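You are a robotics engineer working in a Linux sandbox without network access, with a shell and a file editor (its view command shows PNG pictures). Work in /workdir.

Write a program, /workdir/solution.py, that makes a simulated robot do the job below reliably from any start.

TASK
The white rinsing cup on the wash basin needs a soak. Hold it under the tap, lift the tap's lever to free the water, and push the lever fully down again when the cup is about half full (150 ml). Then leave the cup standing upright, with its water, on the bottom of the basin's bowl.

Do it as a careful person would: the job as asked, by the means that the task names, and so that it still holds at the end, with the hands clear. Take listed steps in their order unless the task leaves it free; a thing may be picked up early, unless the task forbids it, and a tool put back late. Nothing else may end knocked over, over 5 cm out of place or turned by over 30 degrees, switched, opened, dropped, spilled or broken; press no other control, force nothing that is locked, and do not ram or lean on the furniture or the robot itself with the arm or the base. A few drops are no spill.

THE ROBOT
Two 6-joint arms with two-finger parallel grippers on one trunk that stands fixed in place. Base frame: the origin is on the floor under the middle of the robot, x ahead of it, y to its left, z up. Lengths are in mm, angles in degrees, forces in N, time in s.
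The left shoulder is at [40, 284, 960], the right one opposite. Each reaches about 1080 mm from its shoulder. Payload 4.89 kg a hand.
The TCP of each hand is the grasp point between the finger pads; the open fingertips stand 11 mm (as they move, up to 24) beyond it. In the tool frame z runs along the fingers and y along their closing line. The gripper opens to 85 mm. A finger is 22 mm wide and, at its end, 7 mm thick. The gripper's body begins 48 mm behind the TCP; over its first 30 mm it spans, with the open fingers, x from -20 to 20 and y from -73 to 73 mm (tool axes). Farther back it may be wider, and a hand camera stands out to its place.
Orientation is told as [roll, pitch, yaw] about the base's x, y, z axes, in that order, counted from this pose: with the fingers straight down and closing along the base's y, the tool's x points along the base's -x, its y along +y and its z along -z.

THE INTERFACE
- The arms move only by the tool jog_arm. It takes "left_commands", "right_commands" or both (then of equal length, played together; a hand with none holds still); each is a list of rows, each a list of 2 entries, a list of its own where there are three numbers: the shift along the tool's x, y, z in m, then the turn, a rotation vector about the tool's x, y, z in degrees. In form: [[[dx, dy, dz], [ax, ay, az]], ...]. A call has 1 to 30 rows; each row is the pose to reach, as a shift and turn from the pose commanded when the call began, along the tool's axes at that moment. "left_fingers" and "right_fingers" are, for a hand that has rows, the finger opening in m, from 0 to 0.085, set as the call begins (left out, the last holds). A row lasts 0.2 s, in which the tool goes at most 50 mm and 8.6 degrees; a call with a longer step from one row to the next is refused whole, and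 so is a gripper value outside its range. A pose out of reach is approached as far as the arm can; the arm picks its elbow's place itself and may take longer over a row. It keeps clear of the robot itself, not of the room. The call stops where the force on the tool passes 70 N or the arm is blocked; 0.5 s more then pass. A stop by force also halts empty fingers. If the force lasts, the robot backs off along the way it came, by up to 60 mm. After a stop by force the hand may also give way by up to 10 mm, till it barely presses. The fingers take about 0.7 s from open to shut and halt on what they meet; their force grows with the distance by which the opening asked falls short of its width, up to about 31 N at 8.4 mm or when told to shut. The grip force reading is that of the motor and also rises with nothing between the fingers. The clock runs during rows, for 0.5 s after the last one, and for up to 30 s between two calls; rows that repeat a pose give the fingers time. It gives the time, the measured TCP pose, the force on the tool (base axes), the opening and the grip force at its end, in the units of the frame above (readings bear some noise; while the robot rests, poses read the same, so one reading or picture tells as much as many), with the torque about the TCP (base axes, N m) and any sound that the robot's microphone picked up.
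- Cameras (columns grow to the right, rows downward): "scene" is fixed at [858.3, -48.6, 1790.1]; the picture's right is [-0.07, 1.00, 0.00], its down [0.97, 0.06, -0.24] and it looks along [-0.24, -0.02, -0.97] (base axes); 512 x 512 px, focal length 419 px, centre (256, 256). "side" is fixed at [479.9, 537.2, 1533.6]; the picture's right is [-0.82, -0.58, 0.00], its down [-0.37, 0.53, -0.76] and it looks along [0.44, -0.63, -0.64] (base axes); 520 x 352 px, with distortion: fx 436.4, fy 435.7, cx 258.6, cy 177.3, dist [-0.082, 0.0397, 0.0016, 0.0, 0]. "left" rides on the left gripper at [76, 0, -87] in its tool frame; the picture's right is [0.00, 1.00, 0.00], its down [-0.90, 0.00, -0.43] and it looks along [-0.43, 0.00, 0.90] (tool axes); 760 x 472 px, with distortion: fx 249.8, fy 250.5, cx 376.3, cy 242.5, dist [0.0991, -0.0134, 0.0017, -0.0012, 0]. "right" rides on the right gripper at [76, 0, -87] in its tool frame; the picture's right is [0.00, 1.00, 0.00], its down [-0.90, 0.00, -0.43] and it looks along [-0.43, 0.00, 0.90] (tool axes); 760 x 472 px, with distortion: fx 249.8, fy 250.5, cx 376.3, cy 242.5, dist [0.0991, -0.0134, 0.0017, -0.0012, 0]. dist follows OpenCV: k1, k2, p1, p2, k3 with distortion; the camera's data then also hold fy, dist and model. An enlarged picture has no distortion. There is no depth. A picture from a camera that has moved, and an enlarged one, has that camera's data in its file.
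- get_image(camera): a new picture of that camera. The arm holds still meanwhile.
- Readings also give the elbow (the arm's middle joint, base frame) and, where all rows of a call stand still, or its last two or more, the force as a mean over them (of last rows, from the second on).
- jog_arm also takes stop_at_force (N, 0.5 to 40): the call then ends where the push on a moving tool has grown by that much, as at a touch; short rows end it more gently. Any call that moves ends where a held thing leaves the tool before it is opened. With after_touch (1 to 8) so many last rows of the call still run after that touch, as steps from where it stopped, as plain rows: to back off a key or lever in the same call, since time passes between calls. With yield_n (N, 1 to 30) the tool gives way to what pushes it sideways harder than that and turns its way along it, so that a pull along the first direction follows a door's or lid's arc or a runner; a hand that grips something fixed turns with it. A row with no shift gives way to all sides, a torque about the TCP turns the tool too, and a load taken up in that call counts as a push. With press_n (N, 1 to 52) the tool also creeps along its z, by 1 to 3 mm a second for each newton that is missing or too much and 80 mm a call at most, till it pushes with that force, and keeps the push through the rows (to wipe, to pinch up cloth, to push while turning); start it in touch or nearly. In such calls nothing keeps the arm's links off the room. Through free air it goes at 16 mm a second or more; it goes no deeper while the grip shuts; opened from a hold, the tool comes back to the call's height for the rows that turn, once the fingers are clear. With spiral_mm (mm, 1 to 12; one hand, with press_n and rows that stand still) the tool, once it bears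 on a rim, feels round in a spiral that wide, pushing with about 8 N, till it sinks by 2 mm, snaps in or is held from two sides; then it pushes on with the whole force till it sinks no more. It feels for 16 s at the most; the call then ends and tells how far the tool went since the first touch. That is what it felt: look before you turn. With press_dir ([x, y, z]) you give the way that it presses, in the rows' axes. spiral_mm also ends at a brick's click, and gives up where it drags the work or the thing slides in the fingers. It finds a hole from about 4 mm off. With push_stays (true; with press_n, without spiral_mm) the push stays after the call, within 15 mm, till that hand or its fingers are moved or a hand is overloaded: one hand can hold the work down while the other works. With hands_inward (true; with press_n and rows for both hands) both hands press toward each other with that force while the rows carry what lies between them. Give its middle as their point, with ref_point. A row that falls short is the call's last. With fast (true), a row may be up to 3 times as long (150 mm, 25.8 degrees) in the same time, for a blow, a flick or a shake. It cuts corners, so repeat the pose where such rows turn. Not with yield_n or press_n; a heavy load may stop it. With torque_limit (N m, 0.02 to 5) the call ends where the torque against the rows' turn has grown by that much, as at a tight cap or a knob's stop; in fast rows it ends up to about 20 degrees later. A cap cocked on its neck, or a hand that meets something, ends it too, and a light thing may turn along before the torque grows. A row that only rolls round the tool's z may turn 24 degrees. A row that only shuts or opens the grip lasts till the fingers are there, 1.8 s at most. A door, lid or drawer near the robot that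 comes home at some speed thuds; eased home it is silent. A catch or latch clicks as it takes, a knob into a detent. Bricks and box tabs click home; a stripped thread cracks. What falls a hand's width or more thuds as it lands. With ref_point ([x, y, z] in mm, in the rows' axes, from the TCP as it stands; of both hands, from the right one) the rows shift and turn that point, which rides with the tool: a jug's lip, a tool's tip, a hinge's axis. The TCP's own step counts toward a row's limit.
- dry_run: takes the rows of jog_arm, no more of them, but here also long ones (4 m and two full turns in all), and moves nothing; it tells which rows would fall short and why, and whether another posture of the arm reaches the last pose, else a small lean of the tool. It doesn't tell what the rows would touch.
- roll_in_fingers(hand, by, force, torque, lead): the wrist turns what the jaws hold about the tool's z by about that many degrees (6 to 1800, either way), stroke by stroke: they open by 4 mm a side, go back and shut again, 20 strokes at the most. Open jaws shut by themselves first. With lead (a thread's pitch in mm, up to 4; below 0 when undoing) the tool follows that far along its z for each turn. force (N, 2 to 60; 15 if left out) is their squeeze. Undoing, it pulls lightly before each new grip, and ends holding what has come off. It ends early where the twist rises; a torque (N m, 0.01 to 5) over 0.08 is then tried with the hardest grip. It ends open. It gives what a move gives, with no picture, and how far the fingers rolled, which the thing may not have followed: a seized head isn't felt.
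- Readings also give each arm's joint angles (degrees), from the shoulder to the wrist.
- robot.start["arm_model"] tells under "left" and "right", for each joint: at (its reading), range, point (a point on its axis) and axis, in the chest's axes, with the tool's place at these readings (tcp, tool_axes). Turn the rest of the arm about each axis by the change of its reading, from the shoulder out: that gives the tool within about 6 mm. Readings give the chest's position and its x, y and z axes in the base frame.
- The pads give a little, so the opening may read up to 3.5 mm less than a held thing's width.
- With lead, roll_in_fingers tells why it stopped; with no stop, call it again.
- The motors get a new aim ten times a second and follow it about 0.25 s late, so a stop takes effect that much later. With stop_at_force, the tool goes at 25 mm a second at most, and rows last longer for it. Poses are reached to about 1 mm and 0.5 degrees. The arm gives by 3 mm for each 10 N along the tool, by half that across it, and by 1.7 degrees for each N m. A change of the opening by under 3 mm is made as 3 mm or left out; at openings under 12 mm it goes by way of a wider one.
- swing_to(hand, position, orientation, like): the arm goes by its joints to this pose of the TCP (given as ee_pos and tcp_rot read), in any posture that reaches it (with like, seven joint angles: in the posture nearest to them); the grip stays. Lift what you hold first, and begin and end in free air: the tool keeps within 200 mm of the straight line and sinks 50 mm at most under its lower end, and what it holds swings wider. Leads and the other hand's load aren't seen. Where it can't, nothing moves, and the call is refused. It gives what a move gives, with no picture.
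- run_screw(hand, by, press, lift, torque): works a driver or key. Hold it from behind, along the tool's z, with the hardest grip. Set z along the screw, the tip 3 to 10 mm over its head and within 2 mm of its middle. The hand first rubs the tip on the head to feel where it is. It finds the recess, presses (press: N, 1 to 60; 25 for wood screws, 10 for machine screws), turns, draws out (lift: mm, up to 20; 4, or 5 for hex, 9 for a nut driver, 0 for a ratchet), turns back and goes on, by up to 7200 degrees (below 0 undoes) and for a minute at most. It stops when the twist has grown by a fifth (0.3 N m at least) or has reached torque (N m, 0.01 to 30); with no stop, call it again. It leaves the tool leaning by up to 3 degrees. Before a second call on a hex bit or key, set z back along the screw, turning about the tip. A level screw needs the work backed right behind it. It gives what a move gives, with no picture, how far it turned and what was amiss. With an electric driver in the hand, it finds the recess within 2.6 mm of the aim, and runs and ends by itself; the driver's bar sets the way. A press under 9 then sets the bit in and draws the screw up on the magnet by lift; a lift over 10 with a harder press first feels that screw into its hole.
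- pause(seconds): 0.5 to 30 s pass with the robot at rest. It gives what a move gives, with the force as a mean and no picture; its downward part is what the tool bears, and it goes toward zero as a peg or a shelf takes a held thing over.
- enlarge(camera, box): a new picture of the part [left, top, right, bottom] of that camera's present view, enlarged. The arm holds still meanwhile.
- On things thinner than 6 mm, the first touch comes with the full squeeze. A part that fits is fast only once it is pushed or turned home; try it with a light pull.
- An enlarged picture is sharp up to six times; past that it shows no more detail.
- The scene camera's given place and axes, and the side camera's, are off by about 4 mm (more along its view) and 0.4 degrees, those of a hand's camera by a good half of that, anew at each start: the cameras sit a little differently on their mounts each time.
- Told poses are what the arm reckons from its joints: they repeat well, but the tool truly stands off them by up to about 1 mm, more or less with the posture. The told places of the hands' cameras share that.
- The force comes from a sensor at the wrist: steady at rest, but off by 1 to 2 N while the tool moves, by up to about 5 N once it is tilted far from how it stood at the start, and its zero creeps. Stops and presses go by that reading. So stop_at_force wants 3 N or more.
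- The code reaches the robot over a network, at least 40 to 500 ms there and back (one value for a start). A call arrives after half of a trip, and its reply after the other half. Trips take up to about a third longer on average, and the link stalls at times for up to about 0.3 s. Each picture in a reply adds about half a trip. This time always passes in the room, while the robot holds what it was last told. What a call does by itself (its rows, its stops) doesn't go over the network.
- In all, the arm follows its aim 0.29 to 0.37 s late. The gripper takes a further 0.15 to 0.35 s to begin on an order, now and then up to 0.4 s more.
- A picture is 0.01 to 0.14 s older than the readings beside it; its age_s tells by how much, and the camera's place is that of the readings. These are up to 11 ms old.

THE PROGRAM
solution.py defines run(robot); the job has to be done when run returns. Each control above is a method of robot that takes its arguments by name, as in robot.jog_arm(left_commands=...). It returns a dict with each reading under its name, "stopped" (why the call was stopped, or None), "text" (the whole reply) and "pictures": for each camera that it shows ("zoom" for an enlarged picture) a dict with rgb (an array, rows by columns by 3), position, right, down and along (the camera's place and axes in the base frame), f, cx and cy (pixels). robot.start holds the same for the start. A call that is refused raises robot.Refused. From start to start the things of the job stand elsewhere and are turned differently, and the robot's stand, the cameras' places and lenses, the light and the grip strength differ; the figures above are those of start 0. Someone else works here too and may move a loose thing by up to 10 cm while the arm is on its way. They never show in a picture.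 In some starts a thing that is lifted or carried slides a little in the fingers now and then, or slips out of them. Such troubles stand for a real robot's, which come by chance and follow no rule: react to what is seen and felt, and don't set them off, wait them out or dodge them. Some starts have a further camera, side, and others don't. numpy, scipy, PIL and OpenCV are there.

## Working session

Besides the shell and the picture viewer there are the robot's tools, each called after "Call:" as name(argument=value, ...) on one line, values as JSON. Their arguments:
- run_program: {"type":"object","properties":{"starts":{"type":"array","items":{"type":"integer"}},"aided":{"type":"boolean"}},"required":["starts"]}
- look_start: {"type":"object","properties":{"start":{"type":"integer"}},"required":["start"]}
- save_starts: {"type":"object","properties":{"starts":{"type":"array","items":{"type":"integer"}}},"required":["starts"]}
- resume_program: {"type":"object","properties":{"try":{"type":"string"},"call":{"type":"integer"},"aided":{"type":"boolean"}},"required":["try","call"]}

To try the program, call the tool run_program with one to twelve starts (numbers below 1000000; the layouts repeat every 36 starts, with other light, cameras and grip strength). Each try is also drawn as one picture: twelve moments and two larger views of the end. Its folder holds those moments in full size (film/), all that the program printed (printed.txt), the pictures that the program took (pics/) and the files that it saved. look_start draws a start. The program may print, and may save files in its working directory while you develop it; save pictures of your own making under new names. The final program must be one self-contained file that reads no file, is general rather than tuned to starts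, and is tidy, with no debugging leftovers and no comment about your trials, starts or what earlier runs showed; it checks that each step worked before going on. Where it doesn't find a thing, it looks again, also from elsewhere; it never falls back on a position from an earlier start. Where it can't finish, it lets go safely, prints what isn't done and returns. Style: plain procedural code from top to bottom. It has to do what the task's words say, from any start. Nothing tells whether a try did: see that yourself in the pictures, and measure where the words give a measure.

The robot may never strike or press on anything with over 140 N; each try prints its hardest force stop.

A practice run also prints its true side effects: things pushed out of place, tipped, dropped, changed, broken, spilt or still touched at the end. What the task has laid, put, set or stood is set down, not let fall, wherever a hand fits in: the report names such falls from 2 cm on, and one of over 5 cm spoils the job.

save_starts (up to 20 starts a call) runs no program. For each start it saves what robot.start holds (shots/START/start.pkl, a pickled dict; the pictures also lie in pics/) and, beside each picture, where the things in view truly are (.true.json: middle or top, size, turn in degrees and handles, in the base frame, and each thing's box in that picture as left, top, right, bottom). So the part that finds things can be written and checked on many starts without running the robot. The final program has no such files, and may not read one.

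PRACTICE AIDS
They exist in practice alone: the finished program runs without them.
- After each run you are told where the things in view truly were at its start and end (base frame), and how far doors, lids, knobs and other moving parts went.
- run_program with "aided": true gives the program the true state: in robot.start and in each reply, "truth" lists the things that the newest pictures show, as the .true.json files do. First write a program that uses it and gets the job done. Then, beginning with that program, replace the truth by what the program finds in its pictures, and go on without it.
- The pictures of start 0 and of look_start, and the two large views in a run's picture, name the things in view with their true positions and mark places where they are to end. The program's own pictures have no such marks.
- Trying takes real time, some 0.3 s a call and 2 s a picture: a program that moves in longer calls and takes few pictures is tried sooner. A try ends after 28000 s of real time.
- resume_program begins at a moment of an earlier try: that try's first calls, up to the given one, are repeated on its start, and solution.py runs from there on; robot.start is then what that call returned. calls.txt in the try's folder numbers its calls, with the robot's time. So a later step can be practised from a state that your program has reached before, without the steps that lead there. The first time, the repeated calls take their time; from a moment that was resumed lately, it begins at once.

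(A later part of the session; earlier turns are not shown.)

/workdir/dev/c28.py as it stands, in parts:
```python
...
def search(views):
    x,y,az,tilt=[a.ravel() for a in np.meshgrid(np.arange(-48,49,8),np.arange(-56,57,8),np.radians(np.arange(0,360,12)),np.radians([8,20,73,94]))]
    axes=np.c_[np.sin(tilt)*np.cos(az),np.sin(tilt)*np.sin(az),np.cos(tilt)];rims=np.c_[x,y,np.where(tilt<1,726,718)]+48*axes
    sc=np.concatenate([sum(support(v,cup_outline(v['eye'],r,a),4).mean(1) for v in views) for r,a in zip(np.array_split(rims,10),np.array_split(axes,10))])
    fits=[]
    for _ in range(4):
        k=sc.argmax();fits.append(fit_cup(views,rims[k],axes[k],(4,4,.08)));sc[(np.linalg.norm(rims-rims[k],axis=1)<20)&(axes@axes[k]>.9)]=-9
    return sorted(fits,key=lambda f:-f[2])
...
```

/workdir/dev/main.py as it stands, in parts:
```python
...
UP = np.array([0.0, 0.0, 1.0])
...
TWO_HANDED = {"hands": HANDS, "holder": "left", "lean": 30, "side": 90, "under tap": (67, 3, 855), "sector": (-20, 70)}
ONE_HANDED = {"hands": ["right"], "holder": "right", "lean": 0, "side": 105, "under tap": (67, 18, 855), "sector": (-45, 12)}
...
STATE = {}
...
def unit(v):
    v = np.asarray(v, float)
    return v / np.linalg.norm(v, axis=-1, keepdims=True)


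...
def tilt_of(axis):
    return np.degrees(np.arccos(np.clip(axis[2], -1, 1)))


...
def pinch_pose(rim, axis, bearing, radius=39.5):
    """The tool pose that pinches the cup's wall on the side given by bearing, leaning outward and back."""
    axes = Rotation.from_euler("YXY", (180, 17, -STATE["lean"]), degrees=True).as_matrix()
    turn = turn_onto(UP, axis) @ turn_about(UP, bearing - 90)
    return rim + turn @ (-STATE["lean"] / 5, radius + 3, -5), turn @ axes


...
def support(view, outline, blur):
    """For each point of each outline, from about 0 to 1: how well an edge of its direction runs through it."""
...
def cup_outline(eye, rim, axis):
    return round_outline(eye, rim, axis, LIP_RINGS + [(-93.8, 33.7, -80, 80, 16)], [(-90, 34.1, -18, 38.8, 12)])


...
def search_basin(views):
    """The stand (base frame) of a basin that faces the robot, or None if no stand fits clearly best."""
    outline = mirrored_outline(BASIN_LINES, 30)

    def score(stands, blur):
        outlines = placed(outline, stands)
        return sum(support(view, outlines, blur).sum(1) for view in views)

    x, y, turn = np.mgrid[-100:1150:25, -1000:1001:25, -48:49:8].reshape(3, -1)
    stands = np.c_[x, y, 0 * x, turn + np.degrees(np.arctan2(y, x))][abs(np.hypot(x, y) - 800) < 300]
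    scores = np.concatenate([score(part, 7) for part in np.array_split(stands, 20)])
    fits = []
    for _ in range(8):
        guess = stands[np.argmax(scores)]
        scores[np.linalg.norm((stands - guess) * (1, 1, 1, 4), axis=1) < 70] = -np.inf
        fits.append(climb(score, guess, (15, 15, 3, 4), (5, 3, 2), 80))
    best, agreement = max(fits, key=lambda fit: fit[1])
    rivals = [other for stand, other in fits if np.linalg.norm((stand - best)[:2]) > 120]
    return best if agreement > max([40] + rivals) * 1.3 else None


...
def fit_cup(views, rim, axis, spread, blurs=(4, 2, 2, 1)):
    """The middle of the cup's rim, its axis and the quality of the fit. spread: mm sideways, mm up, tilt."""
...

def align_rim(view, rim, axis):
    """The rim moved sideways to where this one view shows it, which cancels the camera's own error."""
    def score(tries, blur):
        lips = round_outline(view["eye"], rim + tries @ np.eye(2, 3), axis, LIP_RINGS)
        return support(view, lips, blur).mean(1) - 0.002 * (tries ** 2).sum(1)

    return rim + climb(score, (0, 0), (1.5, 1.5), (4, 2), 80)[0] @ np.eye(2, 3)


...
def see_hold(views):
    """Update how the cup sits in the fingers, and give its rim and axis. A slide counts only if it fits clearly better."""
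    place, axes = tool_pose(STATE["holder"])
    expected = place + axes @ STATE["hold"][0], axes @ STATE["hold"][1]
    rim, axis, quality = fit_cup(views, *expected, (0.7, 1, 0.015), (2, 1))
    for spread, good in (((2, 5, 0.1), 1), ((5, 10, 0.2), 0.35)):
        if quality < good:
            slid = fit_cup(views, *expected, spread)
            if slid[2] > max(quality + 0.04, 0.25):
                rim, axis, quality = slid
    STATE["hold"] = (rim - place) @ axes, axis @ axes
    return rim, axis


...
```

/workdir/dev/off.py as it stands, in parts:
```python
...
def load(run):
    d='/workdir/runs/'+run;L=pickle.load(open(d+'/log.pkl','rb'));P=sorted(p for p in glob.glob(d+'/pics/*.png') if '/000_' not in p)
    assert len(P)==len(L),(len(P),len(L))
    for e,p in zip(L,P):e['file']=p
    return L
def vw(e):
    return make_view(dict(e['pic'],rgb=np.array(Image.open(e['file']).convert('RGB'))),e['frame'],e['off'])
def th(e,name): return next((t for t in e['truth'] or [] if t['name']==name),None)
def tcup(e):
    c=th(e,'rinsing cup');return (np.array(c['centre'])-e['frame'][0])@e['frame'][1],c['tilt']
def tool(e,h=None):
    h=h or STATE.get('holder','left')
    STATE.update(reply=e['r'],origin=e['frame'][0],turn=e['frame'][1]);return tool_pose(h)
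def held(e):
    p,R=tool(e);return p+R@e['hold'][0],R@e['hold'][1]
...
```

Call:
run_program(starts=[16,52,88,124,160,232,268,376,484], aided=true)

```text
start 16: the program ran to its end; ended at 135 s after 70 calls; force stops 0; side effects: none; picture: runs/038_start16/film.png
truly, at the start (base frame, mm): rinsing cup middle [678.0, -706.0, 868.0], turned -82.0 degrees; wash basin top [501.0, -638.0, 677.0], turned -135.0 degrees
truly, at the end (base frame, mm): rinsing cup middle [500.0, -638.0, 724.0], turned -127.0 degrees; wash basin top [501.0, -638.0, 677.0], turned -135.0 degrees; basin tap lever middle [638.0, -755.0, 914.0], turned to -0.0 degrees (shut 0.0, open 26.0); basin tap heat collar middle [633.0, -764.0, 889.0], turned to 3.2 degrees (shut -45.0, open 45.0); face wash bottle middle [510.0, -883.0, 920.0], turned -103.0 degrees; face wash bottle pump middle [504.0, -881.0, 1048.0], slid to -0.0 (shut 0.0, open 14.0)
truly, parts that move: basin tap lever turns from 0 (shut) to 26 (open) degrees: -0 at the start, -0 to 5.7 on the way, -0 at the end; basin tap heat collar turns from -45 (shut) to 45 (open) degrees: -0 at the start, -0 to 3.2 on the way, 3.2 at the end; face wash bottle pump slides from 0 (shut) to 14 (open) mm: -0 at the start, -0 to -0 on the way, -0 at the end
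forced {'pours': 0, 'short': 0, 'low': 1}
Done: the tap is shut and the cup stands in the bowl with about 151 ml.

start 52: the program ran to its end; ended at 149 s after 70 calls; force stops 0; side effects: none; picture: runs/038_start52/film.png
truly, at the start (base frame, mm): rinsing cup middle [678.0, -706.0, 868.0], turned -82.0 degrees; wash basin top [501.0, -638.0, 677.0], turned -135.0 degrees
truly, at the end (base frame, mm): rinsing cup middle [501.0, -636.0, 724.0], turned -125.0 degrees; wash basin top [501.0, -638.0, 677.0], turned -135.0 degrees; basin tap lever middle [638.0, -755.0, 914.0], turned to -0.0 degrees (shut 0.0, open 26.0); basin tap heat collar middle [633.0, -764.0, 889.0], turned to 2.7 degrees (shut -45.0, open 45.0); face wash bottle middle [510.0, -883.0, 920.0], turned -103.0 degrees; face wash bottle pump middle [504.0, -881.0, 1048.0], slid to -0.0 (shut 0.0, open 14.0)
truly, parts that move: basin tap lever turns from 0 (shut) to 26 (open) degrees: -0 at the start, -0 to 4.8 on the way, -0 at the end; basin tap heat collar turns from -45 (shut) to 45 (open) degrees: -0 at the start, -0 to 2.7 on the way, 2.7 at the end; face wash bottle pump slides from 0 (shut) to 14 (open) mm: -0 at the start, -0 to -0 on the way, -0 at the end; basin stop valve turns from 0 (shut) to 90 (open) degrees: 90 at the start, 90 to 90 on the way, 90 at the end
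forced {'pours': 0, 'short': 0, 'low': 1}
Done: the tap is shut and the cup stands in the bowl with about 159 ml.

start 88: the program ran to its end; ended at 146 s after 70 calls; force stops 0; side effects: none; picture: runs/038_start88/film.png
truly, at the start (base frame, mm): rinsing cup middle [678.0, -706.0, 868.0], turned -82.0 degrees; wash basin top [501.0, -638.0, 677.0], turned -135.0 degrees; hair oil spray spray button middle [63.0, -555.0, 759.0], slid to -0.0 (shut 0.0, open 5.0)
truly, at the end (base frame, mm): rinsing cup middle [500.0, -636.0, 724.0], turned -129.0 degrees; wash basin top [501.0, -638.0, 677.0], turned -135.0 degrees; basin tap lever middle [638.0, -755.0, 914.0], turned to -0.0 degrees (shut 0.0, open 26.0); basin tap heat collar middle [633.0, -764.0, 889.0], turned to 3.1 degrees (shut -45.0, open 45.0); face wash bottle middle [510.0, -883.0, 920.0], turned -103.0 degrees; face wash bottle pump middle [504.0, -881.0, 1048.0], slid to -0.0 (shut 0.0, open 14.0)
truly, parts that move: hair oil spray spray button slides from 0 (shut) to 5 (open) mm: -0 at the start, -0 to -0 on the way, -0 at the end; basin tap lever turns from 0 (shut) to 26 (open) degrees: -0 at the start, -0 to 4.9 on the way, -0 at the end; basin tap heat collar turns from -45 (shut) to 45 (open) degrees: -0 at the start, -0 to 3.1 on the way, 3.1 at the end; face wash bottle pump slides from 0 (shut) to 14 (open) mm: -0 at the start, -0 to -0 on the way, -0 at the end
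forced {'pours': 0, 'short': 0, 'low': 1}
Done: the tap is shut and the cup stands in the bowl with about 151 ml.

start 124: the program ran to its end; ended at 221 s after 101 calls; force stops 0; side effects: none; picture: runs/038_start124/film.png
truly, at the start (base frame, mm): rinsing cup middle [678.0, -706.0, 868.0], turned -82.0 degrees; wash basin top [501.0, -638.0, 677.0], turned -135.0 degrees
truly, at the end (base frame, mm): rinsing cup middle [500.0, -638.0, 724.0], turned -127.0 degrees; wash basin top [501.0, -638.0, 677.0], turned -135.0 degrees; basin tap lever middle [638.0, -755.0, 914.0], turned to -0.0 degrees (shut 0.0, open 26.0); basin tap heat collar middle [633.0, -764.0, 889.0], turned to 4.2 degrees (shut -45.0, open 45.0); face wash bottle middle [510.0, -883.0, 920.0], turned -103.0 degrees; face wash bottle pump middle [504.0, -881.0, 1048.0], slid to -0.0 (shut 0.0, open 14.0)
truly, parts that move: basin tap lever turns from 0 (shut) to 26 (open) degrees: -0 at the start, -0 to 6.9 on the way, -0 at the end; basin tap heat collar turns from -45 (shut) to 45 (open) degrees: -0 at the start, -0 to 4.2 on the way, 4.2 at the end; face wash bottle pump slides from 0 (shut) to 14 (open) mm: -0 at the start, -0 to -0 on the way, -0 at the end
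forced {'pours': 0, 'short': 1, 'low': 1}
Done: the tap is shut and the cup stands in the bowl with about 177 ml.

start 160: the program ran to its end; ended at 139 s after 68 calls; force stops 0; side effects: none; picture: runs/038_start160/film.png
truly, at the start (base frame, mm): rinsing cup middle [678.0, -706.0, 868.0], turned -82.0 degrees; wash basin top [501.0, -638.0, 677.0], turned -135.0 degrees; hair oil spray spray button middle [63.0, -555.0, 759.0], slid to -0.0 (shut 0.0, open 5.0)
truly, at the end (base frame, mm): rinsing cup middle [499.0, -638.0, 724.0], turned -125.0 degrees; wash basin top [501.0, -638.0, 677.0], turned -135.0 degrees; basin tap lever middle [638.0, -755.0, 914.0], turned to -0.0 degrees (shut 0.0, open 26.0); basin tap heat collar middle [633.0, -764.0, 889.0], turned to 3.2 degrees (shut -45.0, open 45.0); face wash bottle middle [510.0, -883.0, 920.0], turned -103.0 degrees; face wash bottle pump middle [504.0, -881.0, 1048.0], slid to -0.0 (shut 0.0, open 14.0)
truly, parts that move: hair oil spray spray button slides from 0 (shut) to 5 (open) mm: -0 at the start, -0 to -0 on the way, -0 at the end; basin tap lever turns from 0 (shut) to 26 (open) degrees: -0 at the start, -0 to 6 on the way, -0 at the end; basin tap heat collar turns from -45 (shut) to 45 (open) degrees: -0 at the start, -0 to 3.4 on the way, 3.2 at the end; face wash bottle pump slides from 0 (shut) to 14 (open) mm: -0 at the start, -0 to -0 on the way, -0 at the end
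forced {'pours': 0, 'short': 0, 'low': 1}
Done: the tap is shut and the cup stands in the bowl with about 147 ml.

start 232: the program ran to its end; ended at 144 s after 84 calls; force stops 0; side effects: none; picture: runs/038_start232/film.png
truly, at the start (base frame, mm): rinsing cup middle [678.0, -706.0, 868.0], turned -82.0 degrees; wash basin top [501.0, -638.0, 677.0], turned -135.0 degrees; hair oil spray spray button middle [63.0, -555.0, 759.0], slid to -0.0 (shut 0.0, open 5.0)
truly, at the end (base frame, mm): rinsing cup middle [500.0, -637.0, 724.0], turned -128.0 degrees; wash basin top [501.0, -638.0, 677.0], turned -135.0 degrees; basin tap lever middle [638.0, -755.0, 914.0], turned to 0.0 degrees (shut 0.0, open 26.0); basin tap heat collar middle [633.0, -764.0, 889.0], turned to 1.5 degrees (shut -45.0, open 45.0); face wash bottle middle [510.0, -883.0, 920.0], turned -103.0 degrees; face wash bottle pump middle [504.0, -881.0, 1048.0], slid to -0.0 (shut 0.0, open 14.0)
truly, parts that move: hair oil spray spray button slides from 0 (shut) to 5 (open) mm: -0 at the start, -0 to -0 on the way, -0 at the end; basin tap lever turns from 0 (shut) to 26 (open) degrees: -0 at the start, -0 to 3.7 on the way, 0 at the end; basin tap heat collar turns from -45 (shut) to 45 (open) degrees: -0 at the start, -0 to 1.5 on the way, 1.5 at the end; face wash bottle pump slides from 0 (shut) to 14 (open) mm: -0 at the start, -0 to -0 on the way, -0 at the end
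forced {'pours': 0, 'short': 0, 'low': 1}
Done: the tap is shut and the cup stands in the bowl with about 157 ml.

start 268: the program ran to its end; ended at 173 s after 77 calls; force stops 2, the hardest at 78 N; side effects: tooth cup is still touched; picture: runs/038_start268/film.png
truly, at the start (base frame, mm): rinsing cup middle [678.0, -706.0, 868.0], turned -82.0 degrees; wash basin top [501.0, -638.0, 677.0], turned -135.0 degrees; hair oil spray spray button middle [63.0, -555.0, 759.0], slid to -0.0 (shut 0.0, open 5.0)
truly, at the end (base frame, mm): rinsing cup middle [527.0, -636.0, 764.0], turned -120.0 degrees; wash basin top [501.0, -638.0, 677.0], turned -135.0 degrees; basin tap heat collar middle [633.0, -764.0, 889.0], turned to 2.3 degrees (shut -45.0, open 45.0); basin tap lever middle [638.0, -755.0, 914.0], turned to -0.0 degrees (shut 0.0, open 26.0); face wash bottle middle [510.0, -883.0, 920.0], turned -103.0 degrees; face wash bottle pump middle [504.0, -881.0, 1048.0], slid to -0.0 (shut 0.0, open 14.0)
truly, parts that move: hair oil spray spray button slides from 0 (shut) to 5 (open) mm: -0 at the start, -0 to -0 on the way, -0 at the end; basin tap lever turns from 0 (shut) to 26 (open) degrees: -0 at the start, -0 to 5.6 on the way, -0 at the end; basin tap heat collar turns from -45 (shut) to 45 (open) degrees: -0 at the start, -0 to 2.3 on the way, 2.3 at the end; face wash bottle pump slides from 0 (shut) to 14 (open) mm: -0 at the start, -0 to -0 on the way, -0 at the end
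forced {'pours': 0, 'short': 1, 'low': 1}
Not done: the hand with the cup met something on its way.
While letting go: the hand with the cup met something on its way.
Not done: the cup is still in the hand.

start 376: the program ran to its end; ended at 231 s after 105 calls; force stops 0; side effects: none; picture: runs/038_start376/film.png
truly, at the start (base frame, mm): rinsing cup middle [678.0, -706.0, 868.0], turned -82.0 degrees; wash basin top [501.0, -638.0, 677.0], turned -135.0 degrees
truly, at the end (base frame, mm): rinsing cup middle [500.0, -637.0, 724.0], turned -125.0 degrees; wash basin top [501.0, -638.0, 677.0], turned -135.0 degrees; basin tap lever middle [638.0, -755.0, 914.0], turned to -0.0 degrees (shut 0.0, open 26.0); basin tap heat collar middle [633.0, -764.0, 889.0], turned to 6.1 degrees (shut -45.0, open 45.0); face wash bottle middle [510.0, -883.0, 920.0], turned -103.0 degrees; face wash bottle pump middle [504.0, -881.0, 1048.0], slid to -0.0 (shut 0.0, open 14.0)
truly, parts that move: basin tap lever turns from 0 (shut) to 26 (open) degrees: -0 at the start, -0 to 3.9 on the way, -0 at the end; basin tap heat collar turns from -45 (shut) to 45 (open) degrees: -0 at the start, -0 to 6.1 on the way, 6.1 at the end; face wash bottle pump slides from 0 (shut) to 14 (open) mm: -0 at the start, -0 to -0 on the way, -0 at the end; basin stop valve turns from 0 (shut) to 90 (open) degrees: 90 at the start, 90 to 90 on the way, 90 at the end
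forced {'pours': 0, 'short': 1, 'low': 1}
Done: the tap is shut and the cup stands in the bowl with about 136 ml.

start 484: the program ran to its end; ended at 239 s after 112 calls; force stops 0; side effects: none; picture: runs/038_start484/film.png
truly, at the start (base frame, mm): rinsing cup middle [678.0, -706.0, 868.0], turned -82.0 degrees; wash basin top [501.0, -638.0, 677.0], turned -135.0 degrees; hair oil spray spray button middle [63.0, -555.0, 759.0], slid to -0.0 (shut 0.0, open 5.0)
truly, at the end (base frame, mm): rinsing cup middle [500.0, -636.0, 724.0], turned -125.0 degrees; wash basin top [501.0, -638.0, 677.0], turned -135.0 degrees; basin tap lever middle [638.0, -755.0, 914.0], turned to -0.0 degrees (shut 0.0, open 26.0); basin tap heat collar middle [633.0, -764.0, 889.0], turned to 6.4 degrees (shut -45.0, open 45.0); face wash bottle middle [510.0, -883.0, 920.0], turned -103.0 degrees; face wash bottle pump middle [504.0, -881.0, 1048.0], slid to -0.0 (shut 0.0, open 14.0)
truly, parts that move: hair oil spray spray button slides from 0 (shut) to 5 (open) mm: -0 at the start, -0 to -0 on the way, -0 at the end; basin tap lever turns from 0 (shut) to 26 (open) degrees: -0 at the start, -0 to 5.6 on the way, -0 at the end; basin tap heat collar turns from -45 (shut) to 45 (open) degrees: -0 at the start, -0 to 6.5 on the way, 6.4 at the end; face wash bottle pump slides from 0 (shut) to 14 (open) mm: -0 at the start, -0 to -0 on the way, -0 at the end; basin stop valve turns from 0 (shut) to 90 (open) degrees: 90 at the start, 90 to 90 on the way, 90 at the end
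forced {'pours': 0, 'short': 1, 'low': 1}
Done: the tap is shut and the cup stands in the bowl with about 147 ml.
```

```bash
cd /workdir; cp dev/main.py solution.py; sed -n '/== stand_cup/,$p' runs/038_start268/debug.txt | cut -c1-210 | tail -75
```

```text
== stand_cup
#42 t87.6 jog R [38.2, 56.4, 863.7] F[0.9, -0.9, -0.8] w6.4 cup ([19.8, 15.6, 811.0], 1) lever 0.9 collar 1.5 
    fit_cup n1 rim [ 20.66  14.33 856.91] tilt 0.2 q 0.50 err [-0.31  0.34 -2.04] true tilt 1 0.16s
    fit_cup n1 rim [ 20.31  14.26 856.95] tilt 0.2 q 0.50 err [-0.38  0.33 -1.99] true tilt 1 0.09s
    fit_fixture drain_outline [ 0.01 -0.11  0.23  0.03] q 0.32 0.02s
#44 t91.2 jog R [23.9, 38.5, 803.2] F[0.7, -0.4, -0.3] w6.4 cup ([0.0, 0.0, 750.0], 1) lever 0.9 collar 1.5 
    fit_cup n1 rim [  0.8   -0.63 796.67] tilt 0.3 q 0.56 err [-0.05  0.79 -2.27] true tilt 1 0.10s
    fit_cup n1 rim [  0.5   -0.32 797.06] tilt 0.4 q 0.56 err [-0.28  1.04 -1.88] true tilt 1 0.06s
#46 t93.2 jog R [23.6, 37.8, 795.8] F[0.7, -0.4, -0.5] w6.4 cup ([0.0, 0.0, 743.0], 1) lever 0.9 collar 1.5 
    fit_cup n1 rim [  0.7   -1.09 789.27] tilt 0.3 q 0.58 err [-0.13  0.32 -2.67] true tilt 1 0.13s
    fit_cup n1 rim [  0.39  -1.05 789.39] tilt 0.4 q 0.57 err [-0.35  0.41 -2.55] true tilt 1 0.06s
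#48 t95.3 jog R [23.8, 38.2, 787.9] F[0.7, -0.3, -0.4] w6.4 cup ([0.0, 0.0, 735.0], 1) lever 0.9 collar 1.5 
#49 t97.5 jog R [23.7, 38.0, 777.1] F[0.7, -0.5, -0.7] w6.4 cup ([-0.7, -0.7, 724.0], 1) lever 0.9 collar 1.5 STOP stopped in row 7 (right hand): the force on the tool changed by as much as was asked; the comma
#50 t98.8 pau L [-789.2, 542.1, 957.0] F[-0.1, -0.1, 0.1] w85.1 R [23.8, 38.1, 777.6] F[0.8, -0.5, -0.8] w6.4 cup ([-0.7, -0.7, 725.0], 1) lever 0.9 collar 1.5 
#51 t100.2 jog R [23.8, 38.2, 777.1] F[0.6, -0.6, 2.6] w6.4 cup ([-0.7, -0.7, 724.0], 1) lever 0.9 collar 1.5 
#52 t102.6 jog R [23.9, 38.0, 775.5] F[0.5, -0.6, 0.9] w35.8 cup ([-1.4, -0.0, 724.0], 1) lever 0.9 collar 1.5 
#53 t104.6 jog R [23.7, 38.0, 825.4] F[0.5, -0.2, 0.7] w35.8 cup ([-1.4, -0.0, 724.0], 1) lever 0.9 collar 1.5 
    fit_cup n1 rim [ 122.84 -199.14  915.93] tilt 4.0 q 0.08 0.07s
    fit_cup n1 rim [ -0.95   1.28 772.69] tilt 1.8 q 0.66 err [ 0.03  1.41 -0.23] true tilt 1 0.06s
== shut_tap
#55 t107.7 jog R [66.3, 114.2, 853.0] F[0.1, -0.5, 0.7] w35.8 cup ([-1.4, -0.0, 724.0], 1) lever 0.9 collar 1.5 
#56 t110.1 jog R [66.1, 114.0, 852.9] F[0.4, -0.5, 0.3] w8.0 cup ([-1.4, -0.0, 724.0], 1) lever 0.9 collar 1.5 
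#57 t115.0 jog R [98.8, 71.1, 953.4] F[0.5, -0.6, -0.1] w8.0 cup ([-1.4, -0.0, 724.0], 1) lever 0.9 collar 1.5 
#58 t116.8 jog R [138.8, 61.1, 942.6] F[0.3, -0.3, -0.2] w8.0 cup ([-1.4, -0.0, 724.0], 1) lever 0.9 collar 1.5 
#59 t119.6 jog R [137.0, 68.0, 930.4] F[0.4, -0.3, 0.3] w7.7 cup ([-1.4, -0.0, 724.0], 1) lever -0.0 collar 2.3 STOP stopped in row 10 (right hand): the force on the tool changed by as much as was asked; the co
#60 t120.9 pau L [-789.3, 542.2, 957.0] F[-0.2, -0.2, 0.2] w85.1 R [137.3, 67.6, 930.6] F[0.2, -0.6, 0.3] w8.0 cup ([-1.4, -0.0, 724.0], 1) lever -0.0 collar 2.3 
#61 t122.7 jog R [98.1, 70.9, 952.9] F[0.6, -0.6, 0.3] w8.0 cup ([-1.4, -0.0, 724.0], 1) lever -0.0 collar 2.3 
#62 t127.5 jog R [65.1, 114.2, 853.1] F[0.3, -0.9, 0.8] w8.0 cup ([-1.4, -0.0, 724.0], 1) lever -0.0 collar 2.3 
#63 t148.3 pau L [-789.2, 542.1, 957.0] F[-0.4, 0.0, 0.0] w85.1 R [65.2, 114.2, 853.2] F[0.2, -1.3, 0.8] w8.0 cup ([-1.4, -0.0, 724.0], 1) lever -0.0 collar 2.3 
== take_cup
#64 t150.2 jog R [19.6, 39.0, 808.9] F[0.3, -0.6, 0.5] w35.8 cup ([-1.4, -0.0, 724.0], 1) lever -0.0 collar 2.3 
    fit_cup n1 rim [ 107.04 -195.18  915.08] tilt 1.8 q 0.04 0.15s
    fit_cup n1 rim [ -0.39   1.05 771.69] tilt 1.3 q 0.59 err [ 0.11  1.47 -1.24] true tilt 1 0.10s
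#66 t153.9 jog R [19.7, 37.6, 766.0] F[0.2, -0.5, 0.5] w35.8 cup ([-1.4, -0.0, 724.0], 1) lever -0.0 collar 2.3 
    fit_cup n1 rim [ 105. -225.  916.] tilt 0.0 q -0.00 0.13s
    fit_cup n1 rim [ -0.88   1.93 770.75] tilt 2.3 q 0.54 err [ 0.13  1.62 -2.16] true tilt 1 0.10s
#68 t157.2 jog R [19.8, 36.7, 766.3] F[0.6, -0.9, 0.9] w7.7 cup ([-1.4, 1.4, 724.0], 2) lever -0.0 collar 2.3 
== lift_cup
#69 t159.2 jog R [18.8, 35.1, 796.3] F[-0.1, -0.7, -0.8] w6.4 cup ([-2.1, 3.5, 733.0], 8) lever -0.0 collar 2.3 
#70 t161.3 jog R [34.1, 51.7, 853.3] F[0.3, -0.8, -0.6] w6.4 cup ([17.7, 17.7, 790.0], 8) lever -0.0 collar 2.3 
== hold_under_tap
    fit_cup n1 rim [ 18.26  14.58 857.49] tilt 1.1 q 0.17 0.11s
    fit_cup n1 rim [ 13.52  13.57 850.46] tilt 6.3 q 0.27 err [-2.36 -7.12 12.81] true tilt 8 0.08s
    fit_cup n1 rim [ 12.05  17.18 863.55] tilt 29.5 q 0.37 err [  6.06 -18.99  31.83] true tilt 8 0.08s
#72 t164.7 jog R [69.7, 59.5, 860.1] F[-2.9, 3.6, 1.7] w6.1 cup ([36.1, 48.8, 793.0], 28) lever -0.0 collar 2.3 STOP stopped in row 7 (right hand): the force on the tool passed its limit at 72 N (the readings a
#73 t166.0 pau L [-789.7, 542.1, 957.0] F[-0.7, -0.3, 0.2] w85.1 R [69.8, 59.9, 859.9] F[-3.2, 1.6, 1.9] w6.1 cup ([36.1, 48.8, 793.0], 28) lever -0.0 collar 2.3 
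== let_go
== stand_cup
#74 t167.8 jog R [41.6, 51.6, 856.4] F[0.8, -0.9, -1.1] w5.8 cup ([5.7, 36.8, 790.0], 29) lever -0.0 collar 2.3 
    fit_cup n1 rim [ 21.36  15.05 856.55] tilt 1.0 q 0.41 err [ 14.01 -19.98  17.61] true tilt 29 0.17s
    fit_cup n1 rim [ 22.53  15.4  851.25] tilt 7.6 q 0.40 err [ 21.93 -17.83  12.72] true tilt 29 0.13s
    fit_fixture drain_outline [ 7.31  0.98 -0.13  0.04] q 0.07 0.03s
#76 t171.2 jog R [45.7, 39.3, 830.9] F[1.6, -0.9, 2.5] w5.8 cup ([17.0, 18.4, 763.0], 19) lever -0.0 collar 2.3 STOP stopped in row 9 (right hand): the force on the tool passed its limit at 78 N (the readings a
#77 t172.6 pau L [-789.7, 542.4, 956.9] F[-0.2, 0.1, -0.1] w85.1 R [45.7, 40.7, 831.5] F[0.2, -1.3, 0.8] w5.8 cup ([17.0, 19.8, 764.0], 20) lever -0.0 collar 2.3 
```

```bash
cd /workdir/dev; cat > c48.py <<'E'
"""collect all held views with the truth"""
from off import *
import os
rows=[]
for f in sorted(glob.glob('../runs/01[4-9]*/log.pkl')+glob.glob('../runs/0[23]*/log.pkl')):
    run=f.split('/')[-2]
    if run[:3] in('022','023','021'): continue
    try: L=load(run)
    except Exception as x: continue
    one=all(e['cam']=='right' for e in L); h='right' if one else 'left'
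    for i,e in enumerate(L):
        if e['hold'] is None or e['cam']!=h or not th(e,'rinsing cup') or e['r'][h+'_width']<4 or e['r'][h+'_width']>16: continue
        c,t=tcup(e); p,R=tool(e,h)
        STATE.update(ONE_HANDED if one else TWO_HANDED)
        p0,R0=pinch_pose(np.zeros(3),UP,90,37); rim0,ax0=-p0@R0,UP@R0
        other=L[i+1] if i+1<len(L) and L[i+1]['cam']=='right' and not one and L[i+1]['n']==e['n']+1 else None
        rows.append(dict(run=run,e=e,other=other,one=one,c=c,t=t,p=p,R=R,nom=(rim0,ax0),d=(c-p)@R-(rim0-48*ax0)))
pickle.dump(rows,open('../v/held.pkl','wb'))
print(len(rows))
for one in(0,1):
    seen=set()
    rs=[r for r in rows if r['one']==one]; print('one',one,len(rs),rs[0]['nom'])
    for r in sorted(rs,key=lambda r:-np.linalg.norm(r['d'])):
        k=(r['run'],round(np.linalg.norm(r['d'])/4))
        if k in seen or np.linalg.norm(r['d'])<9: continue
        seen.add(k); print(r['run'],r['e']['n'],r['e']['step'],'d',r['d'].round(1),'true tilt',r['t'],'believed',(r['e']['hold'][0]-r['nom'][0]).round(1),(r['e']['hold'][1]-r['nom'][1]).round(2),'w',r['e']['r'][('right' if one else 'left')+'_width'])
E
python3 c48.py | cut -c1-170 | head -70
```

```text
1158
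one 0 764 (array([ -1.74, -39.71,   8.99]), array([-0.48, -0.29, -0.83]))
015_start20 70 stand_cup d [-2.2 11.2 15.9] true tilt 0 believed [ 6.2  1.  15.7] [ 0.17 -0.18  0.01] w 8.0
015_start20 23 fill_cup d [-2.7  9.1 15.2] true tilt 0 believed [ 5.7  0.7 15. ] [ 0.17 -0.17 -0.  ] w 8.0
026_start2 24 stand_cup d [ 1.1  8.4 13.1] true tilt 0 believed [ 6.2  0.7 14.3] [ 0.09 -0.15  0.02] w 8.0
026_start1 67 stand_cup d [ 5.5 -2.3 12.9] true tilt 0 believed [ 7.1 -0.6 10. ] [ 0.05  0.02 -0.04] w 6.4
026_start1 64 stand_cup d [ 4.9 -2.2 11.9] true tilt 3 believed [ 0.1  0.6 -1.1] [ 0.01  0.03 -0.01] w 6.4
016_start11 14 lift_cup d [1.1 6.2 8. ] true tilt 6 believed [-0.  0.  0.] [ 0. -0.  0.] w 8.8
one 1 394 (array([ -0.  , -39.71,   6.91]), array([-0.  , -0.29, -0.96]))
024_start412 47 stand_cup d [ 0.8  6.7 20.8] true tilt 2 believed [ 1.   0.1 16.8] [ 0.   -0.14  0.05] w 6.4
024_start304 59 stand_cup d [-0.   7.4 20.6] true tilt 1 believed [-0.6  2.7 19.1] [-0.   -0.14  0.06] w 6.5
038_start268 71 hold_under_tap d [ 0.7  7.1 19.1] true tilt 8 believed [0. 0. 0.] [0. 0. 0.] w 6.4
038_start268 75 stand_cup d [-0.6 -2.5 17.8] true tilt 29 believed [ 7.6 -1.7 -4.9] [0.4  0.31 0.04] w 5.8
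024_start268 70 stand_cup d [-0.   7.9 14.6] true tilt 1 believed [ 0.1  1.9 18.5] [ 0.01 -0.15  0.06] w 6.4
024_start304 55 fill_cup d [ 0.5  8.6 13.8] true tilt 0 believed [-0.7  2.1 16.4] [ 0.   -0.14  0.05] w 6.5
024_start160 45 fill_cup d [ 0.7  6.3 14.7] true tilt 3 believed [ 1.1  1.2 15.9] [ 0.   -0.14  0.05] w 6.5
024_start412 43 fill_cup d [-0.2  8.  13.9] true tilt 2 believed [ 0.9  0.1 13. ] [ 0.01 -0.11  0.04] w 6.4
024_start412 27 pour d [-0.1  6.2 11.5] true tilt 5 believed [ 0.7 -0.1  5.9] [ 0.   -0.03  0.01] w 6.8
038_start160 47 stand_cup d [ 0.1  4.6 11.3] true tilt 1 believed [-0.1  1.5 12.2] [-0.01 -0.1   0.03] w 6.5
024_start160 31 pour d [ 0.7  3.5 10.6] true tilt 1 believed [ 0.6  0.9 11.4] [ 0.   -0.09  0.03] w 6.5
024_start268 62 fill_cup d [-0.3  4.   8.7] true tilt 5 believed [0.  2.1 4.7] [ 0.01 -0.01  0.  ] w 6.7
038_start484 95 stand_cup d [-0.5  4.8  8. ] true tilt 1 believed [-0.5 -0.2 11.4] [ 0.01 -0.08  0.03] w 6.8
```

```bash
cd /workdir/dev; cat > c49.py <<'E'
from off import *
from multiprocessing import Pool
import os
cv2.setNumThreads(1)
rows=pickle.load(open('../v/held.pkl','rb'))
def old(views,rim0,axis0,axes):
    rim, axis, quality = fit_cup(views, rim0,axis0, (0.7, 1, 0.015), (2, 1))
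    for spread, good in (((2, 5, 0.1), 1), ((5, 10, 0.2), 0.35)):
        if quality < good:
            slid = fit_cup(views, rim0,axis0, spread)
            if slid[2] > max(quality + 0.04, 0.25): rim, axis, quality = slid
    return rim,axis,quality
def new(views,rim,axis,axes,spread=(1.5,3,.04),blur=3,blurs=(4,2,2,1)):
    slide, sag, swing = np.mgrid[-4:25:2, -0.2:0.21:0.05, -0.2:0.21:0.05].reshape(3, -1, 1)
    kept = fit_cup(views, rim, axis, (0.7, 1, 0.015), (2, 1))
    rims,axs=rim - slide * axis, unit(axis + sag * axes[:, 0] + swing * axes[:, 1])
    best = np.argmax(sum(support(view, cup_outline(view["eye"], rims, axs), blur).mean(1) for view in views))
    slid=fit_cup(views, rims[best], axs[best], spread, blurs)
    return slid if slid[2] > max(kept[2] + 0.04, 0.25) else kept
METH={'old':old,'new':new,'new4':lambda *a:new(*a,blur=4),'new5s':lambda *a:new(*a,blur=5,spread=(2,3,.05))}
def job(r):
    views=[vw(r['e'])]+([vw(r['other'])] if r['other'] and r['e']['step'] in('hold_under_tap','stand_cup') else [])
    out={}
    for pn,h in(('run',r['e']['hold']),('nom',r['nom'])):
        for mn,m in METH.items():
            t=time.process_time()
            rim,ax,q=m(views,r['p']+r['R']@h[0],r['R']@h[1],r['R'])
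            out[pn,mn]=(np.linalg.norm(rim-48*ax-r['c']),abs(tilt_of(ax)-r['t']),q,time.process_time()-t)
    return out
if __name__=='__main__':
    rs=[r for i,r in enumerate(rows) if (np.linalg.norm(r['d'])>5 or i%4==0) and not(r['run']=='038_start268' and r['e']['n']>72)]
    with Pool(os.cpu_count()) as p: O=p.map(job,rs,4)
    pickle.dump((rs,O),open('../v/c49.pkl','wb'))
    for one in(0,1):
        for big in(0,1):
            idx=[i for i,r in enumerate(rs) if r['one']==one and (np.linalg.norm(r['d'])>8)==big]
            for k in O[0]:
                A=np.array([O[i][k] for i in idx]); print('one',one,'slid',big,len(idx),k,'pos',np.percentile(A[:,0],[50,90,99,100]).round(1),'tilt',np.percentile(A[:,1],[50,90,99,100]).round(1),'qmin %.2f t %.2f'%(A[:,2].min(),A[:,3].mean()))
E
nproc; timeout 575 python3 c49.py
```

```text
2
one 0 slid 0 212 ('run', 'old') pos [1.1 1.9 6.5 7.4] tilt [0.4 0.8 2.5 3.1] qmin 0.35 t 0.24
one 0 slid 0 212 ('run', 'new') pos [1.1 1.9 6.5 7.4] tilt [0.4 0.8 2.5 3.2] qmin 0.33 t 0.18
one 0 slid 0 212 ('run', 'new4') pos [1.1 1.9 6.4 7.3] tilt [0.4 0.8 2.5 3.1] qmin 0.33 t 0.17
one 0 slid 0 212 ('run', 'new5s') pos [1.1 1.9 6.5 7.4] tilt [0.4 0.8 2.5 3.1] qmin 0.35 t 0.18
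one 0 slid 0 212 ('nom', 'old') pos [1.1 2.  6.6 6.9] tilt [0.5 0.9 2.9 3.2] qmin 0.35 t 0.13
one 0 slid 0 212 ('nom', 'new') pos [1.1 2.  6.7 6.8] tilt [0.5 0.9 3.  3.2] qmin 0.35 t 0.17
one 0 slid 0 212 ('nom', 'new4') pos [1.1 2.  6.7 6.8] tilt [0.4 0.9 3.1 3.1] qmin 0.35 t 0.17
one 0 slid 0 212 ('nom', 'new5s') pos [1.1 2.  6.8 6.9] tilt [0.5 0.9 3.1 3.2] qmin 0.35 t 0.17
one 0 slid 1 24 ('run', 'old') pos [1.3 1.7 1.9 1.9] tilt [0.4 1.  1.7 1.9] qmin 0.39 t 0.24
one 0 slid 1 24 ('run', 'new') pos [1.3 1.7 1.8 1.8] tilt [0.4 1.1 1.7 1.9] qmin 0.39 t 0.18
one 0 slid 1 24 ('run', 'new4') pos [1.3 1.7 1.8 1.9] tilt [0.3 1.1 1.7 1.9] qmin 0.39 t 0.17
one 0 slid 1 24 ('run', 'new5s') pos [1.3 1.7 1.8 1.8] tilt [0.3 1.1 1.7 1.9] qmin 0.39 t 0.19
one 0 slid 1 24 ('nom', 'old') pos [1.2 1.5 1.8 1.8] tilt [0.4 1.1 2.  2.1] qmin 0.36 t 0.15
one 0 slid 1 24 ('nom', 'new') pos [1.2 1.6 1.8 1.8] tilt [0.4 1.5 1.9 1.9] qmin 0.38 t 0.18
one 0 slid 1 24 ('nom', 'new4') pos [1.3 1.6 1.8 1.8] tilt [0.4 1.3 2.  2. ] qmin 0.38 t 0.18
one 0 slid 1 24 ('nom', 'new5s') pos [1.3 1.6 1.8 1.9] tilt [0.4 1.1 2.1 2.2] qmin 0.40 t 0.18
one 1 slid 0 103 ('run', 'old') pos [2.1 2.8 3.3 3.8] tilt [0.6 0.8 0.9 1. ] qmin 0.43 t 0.19
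one 1 slid 0 103 ('run', 'new') pos [2.1 2.8 3.3 3.8] tilt [0.6 0.9 1.  1.1] qmin 0.43 t 0.14
one 1 slid 0 103 ('run', 'new4') pos [2.1 2.8 3.3 3.8] tilt [0.6 0.8 1.  1.1] qmin 0.43 t 0.14
one 1 slid 0 103 ('run', 'new5s') pos [2.1 2.8 3.3 3.8] tilt [0.6 0.8 0.9 1.1] qmin 0.43 t 0.14
one 1 slid 0 103 ('nom', 'old') pos [2.  2.7 2.9 3.4] tilt [0.5 0.8 0.9 1.1] qmin 0.41 t 0.10
one 1 slid 0 103 ('nom', 'new') pos [2.  2.7 2.9 3.3] tilt [0.5 0.8 0.9 1.1] qmin 0.41 t 0.14
one 1 slid 0 103 ('nom', 'new4') pos [2.1 2.7 2.9 3.3] tilt [0.6 0.9 1.1 1.3] qmin 0.42 t 0.14
one 1 slid 0 103 ('nom', 'new5s') pos [2.  2.7 2.9 2.9] tilt [0.5 0.8 1.  1.1] qmin 0.41 t 0.14
one 1 slid 1 46 ('run', 'old') pos [1.9 2.4 2.7 2.7] tilt [0.4 0.8 1.1 1.2] qmin 0.47 t 0.19
one 1 slid 1 46 ('run', 'new') pos [1.9 2.4 2.7 2.7] tilt [0.4 0.8 1.  1.1] qmin 0.48 t 0.14
one 1 slid 1 46 ('run', 'new4') pos [1.9 2.4 2.7 2.7] tilt [0.4 0.8 1.  1.2] qmin 0.48 t 0.14
one 1 slid 1 46 ('run', 'new5s') pos [1.9 2.4 2.6 2.7] tilt [0.4 0.8 1.1 1.2] qmin 0.47 t 0.14
one 1 slid 1 46 ('nom', 'old') pos [ 1.9  2.6 35.  36.2] tilt [ 0.4  1.  31.8 34.6] qmin 0.28 t 0.12
one 1 slid 1 46 ('nom', 'new') pos [1.9 2.4 2.6 2.6] tilt [0.3 0.7 0.8 0.9] qmin 0.39 t 0.14
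one 1 slid 1 46 ('nom', 'new4') pos [1.8 2.4 2.5 2.6] tilt [0.3 0.7 0.8 0.8] qmin 0.39 t 0.14
one 1 slid 1 46 ('nom', 'new5s') pos [1.9 2.4 2.6 2.6] tilt [0.4 0.7 0.8 0.8] qmin 0.46 t 0.14
```

```bash
cd /workdir/dev; python3 - <<'E'
s=open('main.py').read()
def rep(a,b):
    global s
    assert s.count(a)==1,a
    s=s.replace(a,b)
rep('''def align_rim(view, rim, axis):''','''def fit_best_cup(views, rims, axes, spread):
    """The fit of the cup that starts from the likeliest of these poses."""
    best = np.argmax(sum(support(view, cup_outline(view["eye"], rims, axes), 3).mean(1) for view in views))
    return fit_cup(views, rims[best], axes[best], spread)


def align_rim(view, rim, axis):''')
rep('''    fits = []
    for rims, axes in (on_ledge, in_bowl):
        best = np.argmax(sum(support(view, cup_outline(view["eye"], rims, axes), 3).mean(1) for view in views))
        fits.append(fit_cup(views, rims[best], axes[best], (4, 2, 0.04)))
''','''    fits = [fit_best_cup(views, *poses, (4, 2, 0.04)) for poses in (on_ledge, in_bowl)]
''')
rep('''    expected = place + axes @ STATE["hold"][0], axes @ STATE["hold"][1]
    rim, axis, quality = fit_cup(views, *expected, (0.7, 1, 0.015), (2, 1))
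    for spread, good in (((2, 5, 0.1), 1), ((5, 10, 0.2), 0.35)):
        if quality < good:
            slid = fit_cup(views, *expected, spread)
            if slid[2] > max(quality + 0.04, 0.25):
                rim, axis, quality = slid
''','''    rim, axis = place + axes @ STATE["hold"][0], axes @ STATE["hold"][1]
    slide, sag, swing = np.mgrid[-4:25:2, -0.2:0.21:0.05, -0.2:0.21:0.05].reshape(3, -1, 1)
    slid = fit_best_cup(views, rim - slide * axis, unit(axis + sag * axes[:, 0] + swing * axes[:, 1]), (2, 3, 0.05))
    kept = fit_cup(views, rim, axis, (0.7, 1, 0.015), (2, 1))
    rim, axis, _ = slid if slid[2] > max(kept[2] + 0.04, 0.25) else kept
''')
open('main.py','w').write(s)
E
cat > c50.py <<'E'
from off import *
from multiprocessing import Pool
cv2.setNumThreads(1)
rows=pickle.load(open('../v/held.pkl','rb'))
def job(r):
    views=[vw(r['e'])]+([vw(r['other'])] if r['other'] and r['e']['step'] in('hold_under_tap','stand_cup') else [])
    STATE.update(ONE_HANDED if r['one'] else TWO_HANDED); tool(r['e']); out=[]
    for h in(r['e']['hold'],r['nom'],r['nom']):
        STATE['hold']=h; rim,ax=see_hold(views); out.append((np.linalg.norm(rim-48*ax-r['c']),abs(tilt_of(ax)-r['t'])))
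    return np.max(out,0)
if __name__=='__main__':
    rs=[r for i,r in enumerate(rows) if (np.linalg.norm(r['d'])>5 or i%3==0) and not(r['run']=='038_start268' and r['e']['n']>72)]
    with Pool(2) as p: A=np.array(p.map(job,rs,4))
    print(len(A),np.percentile(A,[50,90,99,100],axis=0).round(1).T)
    for i in np.argsort(-A[:,0])[:10]: print(rs[i]['run'],rs[i]['e']['n'],rs[i]['e']['step'],A[i],rs[i]['d'])
E
timeout 500 python3 c50.py; cd ..; for f in runs/038_start{124,376,484}/debug.txt; do python3 - "$f" <<'E'
import sys,re
t=open(sys.argv[1]).read().split('\n'); out=[]; lv=''
for l in t:
    if l.startswith('== pour'): out.append('|pour')
    if l.startswith('== take_cup'): out.append('|take')
    m=re.match(r'#\d+ t([\d.]+).*lever ([\d.-]+) collar ([\d.-]+)',l)
    if m: tt,lv,co=m.groups()
    if l.startswith('== shut_tap'): out.append(f'|shut@{tt}({lv},c{co})')
    m=re.search(r'water_in (\d+)',l)
    if m: out.append(f'{m.group(1)}@{tt}')
print(sys.argv[1][5:-10],' '.join(out),'collar',co)
E
done
```

```text
473 [[1.5 2.6 6.8 7.2]
 [0.6 0.9 3.  3.3]]
015_start23 48 fill_cup [7.17 3.26] [-4.25 -0.5   3.41]
015_start23 33 pour [7.1  3.05] [-4.36 -1.    2.93]
015_start23 51 fill_cup [7.05 3.02] [-4.26 -0.65  3.57]
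014_start3 29 pour [6.93 1.17] [-0.79 -1.77  2.89]
015_start23 36 pour [6.85 3.07] [-4.41 -0.97  2.72]
027_start3 73 fill_cup [6.84 2.32] [ 1.34 -1.51  1.56]
027_start3 38 pour [6.82 2.92] [ 2.14 -0.9   1.31]
014_start14 45 fill_cup [6.74 2.29] [-4.09 -0.64  1.29]
015_start23 39 pour [6.58 2.7 ] [-4.02 -0.6   3.57]
014_start14 32 pour [6.57 3.13] [-4.38 -0.84  1.21]
038_start124 |take 0@39.1 |pour 24@53.3 51@55.1 |shut@57.0(5.8,c1.0) 101@78.9 |shut@98.0(-0.0,c1.8) |take 102@156.4 |pour |shut@171.0(6.9,c4.2) 177@193.8 177@198.3 collar 4.2
038_start376 |take 0@40.3 |pour 22@54.8 32@56.8 50@58.7 63@60.7 |shut@62.7(3.9,c1.2) 106@85.6 |shut@105.5(-0.0,c2.4) |take 104@164.7 |pour |shut@179.4(3.5,c5.2) 136@202.1 136@206.8 collar 6.1
038_start484 |take 0@35.2 |pour 19@48.4 40@49.8 63@51.3 |shut@52.7(5.6,c1.5) 108@73.2 |shut@89.2(-0.0,c2.5) |take 106@143.6 |pour |shut@157.0(4.7,c5.0) 147@179.5 |shut@196.0(-0.0,c5.4) collar 6.4
```

```bash
cd /workdir/dev; cat geo.py | head -20; grep -h mount_error ../runs/{027_start3,014_start3,014_start14,027_start14,015_start23,015_start22}/debug.txt; grep -m6 "err \[" ../runs/027_start3/debug.txt | cut -c1-150;  grep "err \[" ../runs/027_start3/debug.txt | sed -n '7~6p' | cut -c1-150; echo; grep "err \[" ../runs/015_start23/debug.txt | sed -n '1~5p' | cut -c1-150
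```

```text
import pickle,json,glob,os,numpy as np,cv2
from PIL import Image,ImageDraw
np.set_printoptions(precision=1,suppress=True,linewidth=160)
def start(i): return pickle.load(open(f'/workdir/shots/{i}/start.pkl','rb'))
def truth(i):
    th={}
    for f in glob.glob(f'/workdir/shots/{i}/pics/*.true.json'):
        for t in json.load(open(f))['things']: th[t['name']]=t
    return th
def loadpic(png):
    p=json.load(open(png[:-4]+'.json'))
    for k in('position','right','down','along','dist'):
        if k in p:p[k]=np.array(p[k],float)
    p['rgb']=np.array(Image.open(png).convert('RGB'));return p
def K(p): return np.array([[p['f'],0,p['cx']],[0,p.get('fy',p['f']),p['cy']],[0,0,1.]])
def Rc(p): return np.array([p['right'],p['down'],p['along']],float)
def project(p,P):
    P=np.asarray(P,float);q=(P-p['position'])@Rc(p).T
    x=q[...,0]/q[...,2];y=q[...,1]/q[...,2]
    if p.get('dist') is not None:
    mount_error [2.34 1.13 4.56] 0.10s
    mount_error [-0.29  1.46  0.41] 0.10s
    mount_error [2.34 1.13 4.56] 0.18s
    mount_error [-0.29  1.46  0.41] 0.15s
    mount_error [-0.94 -0.91 -4.19] 0.13s
    mount_error [ 0.34 -1.52 -0.45] 0.10s
    mount_error [-0.94 -0.91 -4.19] 0.29s
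    mount_error [ 0.34 -1.52 -0.45] 0.11s
    mount_error [ 1.88  1.04 -5.67] 0.22s
    mount_error [-0.57  1.59  7.18] 0.11s
    mount_error [-0.24  1.38 -0.19] 0.11s
    mount_error [-1.12 -1.47  2.04] 0.11s
    fit_cup n2 rim [180.57  75.54 915.28] tilt 0.5 q 0.42 err [ 1.42  1.2  -1.1 ] true tilt 0 0.12s
    fit_cup n1 rim [178.42  75.87 917.24] tilt 1.3 q 0.57 err [0.71 1.07 0.88] true tilt 0 0.06s
    fit_cup n1 rim [179.86  75.13 916.09] tilt 0.2 q 0.57 err [ 1.21  0.84 -0.29] true tilt 0 0.07s
    fit_cup n1 rim [167.89 117.42 932.09] tilt 0.1 q 0.56 err [0.63 0.81 0.72] true tilt 0 0.09s
    fit_cup n1 rim [167.92 117.38 932.06] tilt 0.1 q 0.58 err [0.64 0.75 0.69] true tilt 0 0.05s
    fit_cup n2 rim [ 19.74  14.6  857.97] tilt 0.9 q 0.37 err [1.42 0.52 0.59] true tilt 0 0.18s
    fit_cup n2 rim [ 18.04  14.14 857.73] tilt 2.0 q 0.36 err [0.68 0.25 0.38] true tilt 0 0.11s
    fit_cup n1 rim [ 69.96   2.24 854.92] tilt 2.2 q 0.40 err [ 5.69 -0.75 -0.42] true tilt 1 0.06s
    fit_cup n1 rim [ 69.95   2.01 854.31] tilt 2.9 q 0.40 err [ 6.42 -1.87 -0.01] true tilt 0 0.06s
    fit_cup n2 rim [ 14.73  15.28 858.53] tilt 1.9 q 0.38 err [-1.59 -0.62  0.17] true tilt 2 0.11s
    fit_cup n2 rim [ 67.98   2.86 852.91] tilt 0.5 q 0.35 err [-1.42 -1.14  0.53] true tilt 1 0.20s
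    fit_cup n1 rim [ 67.45   2.89 854.87] tilt 0.3 q 0.40 err [ 6.62 -1.88 -0.51] true tilt 3 0.06s
    fit_cup n2 rim [  0.57   0.17 795.88] tilt 3.8 q 0.39 err [-1.29 -0.95 -0.39] true tilt 3 0.11s

    fit_cup n2 rim [185.81  81.84 915.47] tilt 0.3 q 0.46 err [-0.11  0.14 -0.59] true tilt 0 0.16s
    fit_cup n2 rim [ 18.49  15.72 857.27] tilt 1.8 q 0.58 err [-0.8   0.65 -0.76] true tilt 3 0.24s
    fit_cup n2 rim [ 69.75   1.5  854.22] tilt 3.4 q 0.38 err [ 5.8  -2.62 -1.75] true tilt 1 0.25s
    fit_cup n2 rim [ 15.96  18.26 858.88] tilt 4.7 q 0.50 err [-1.61  0.61 -1.02] true tilt 4 0.24s
```

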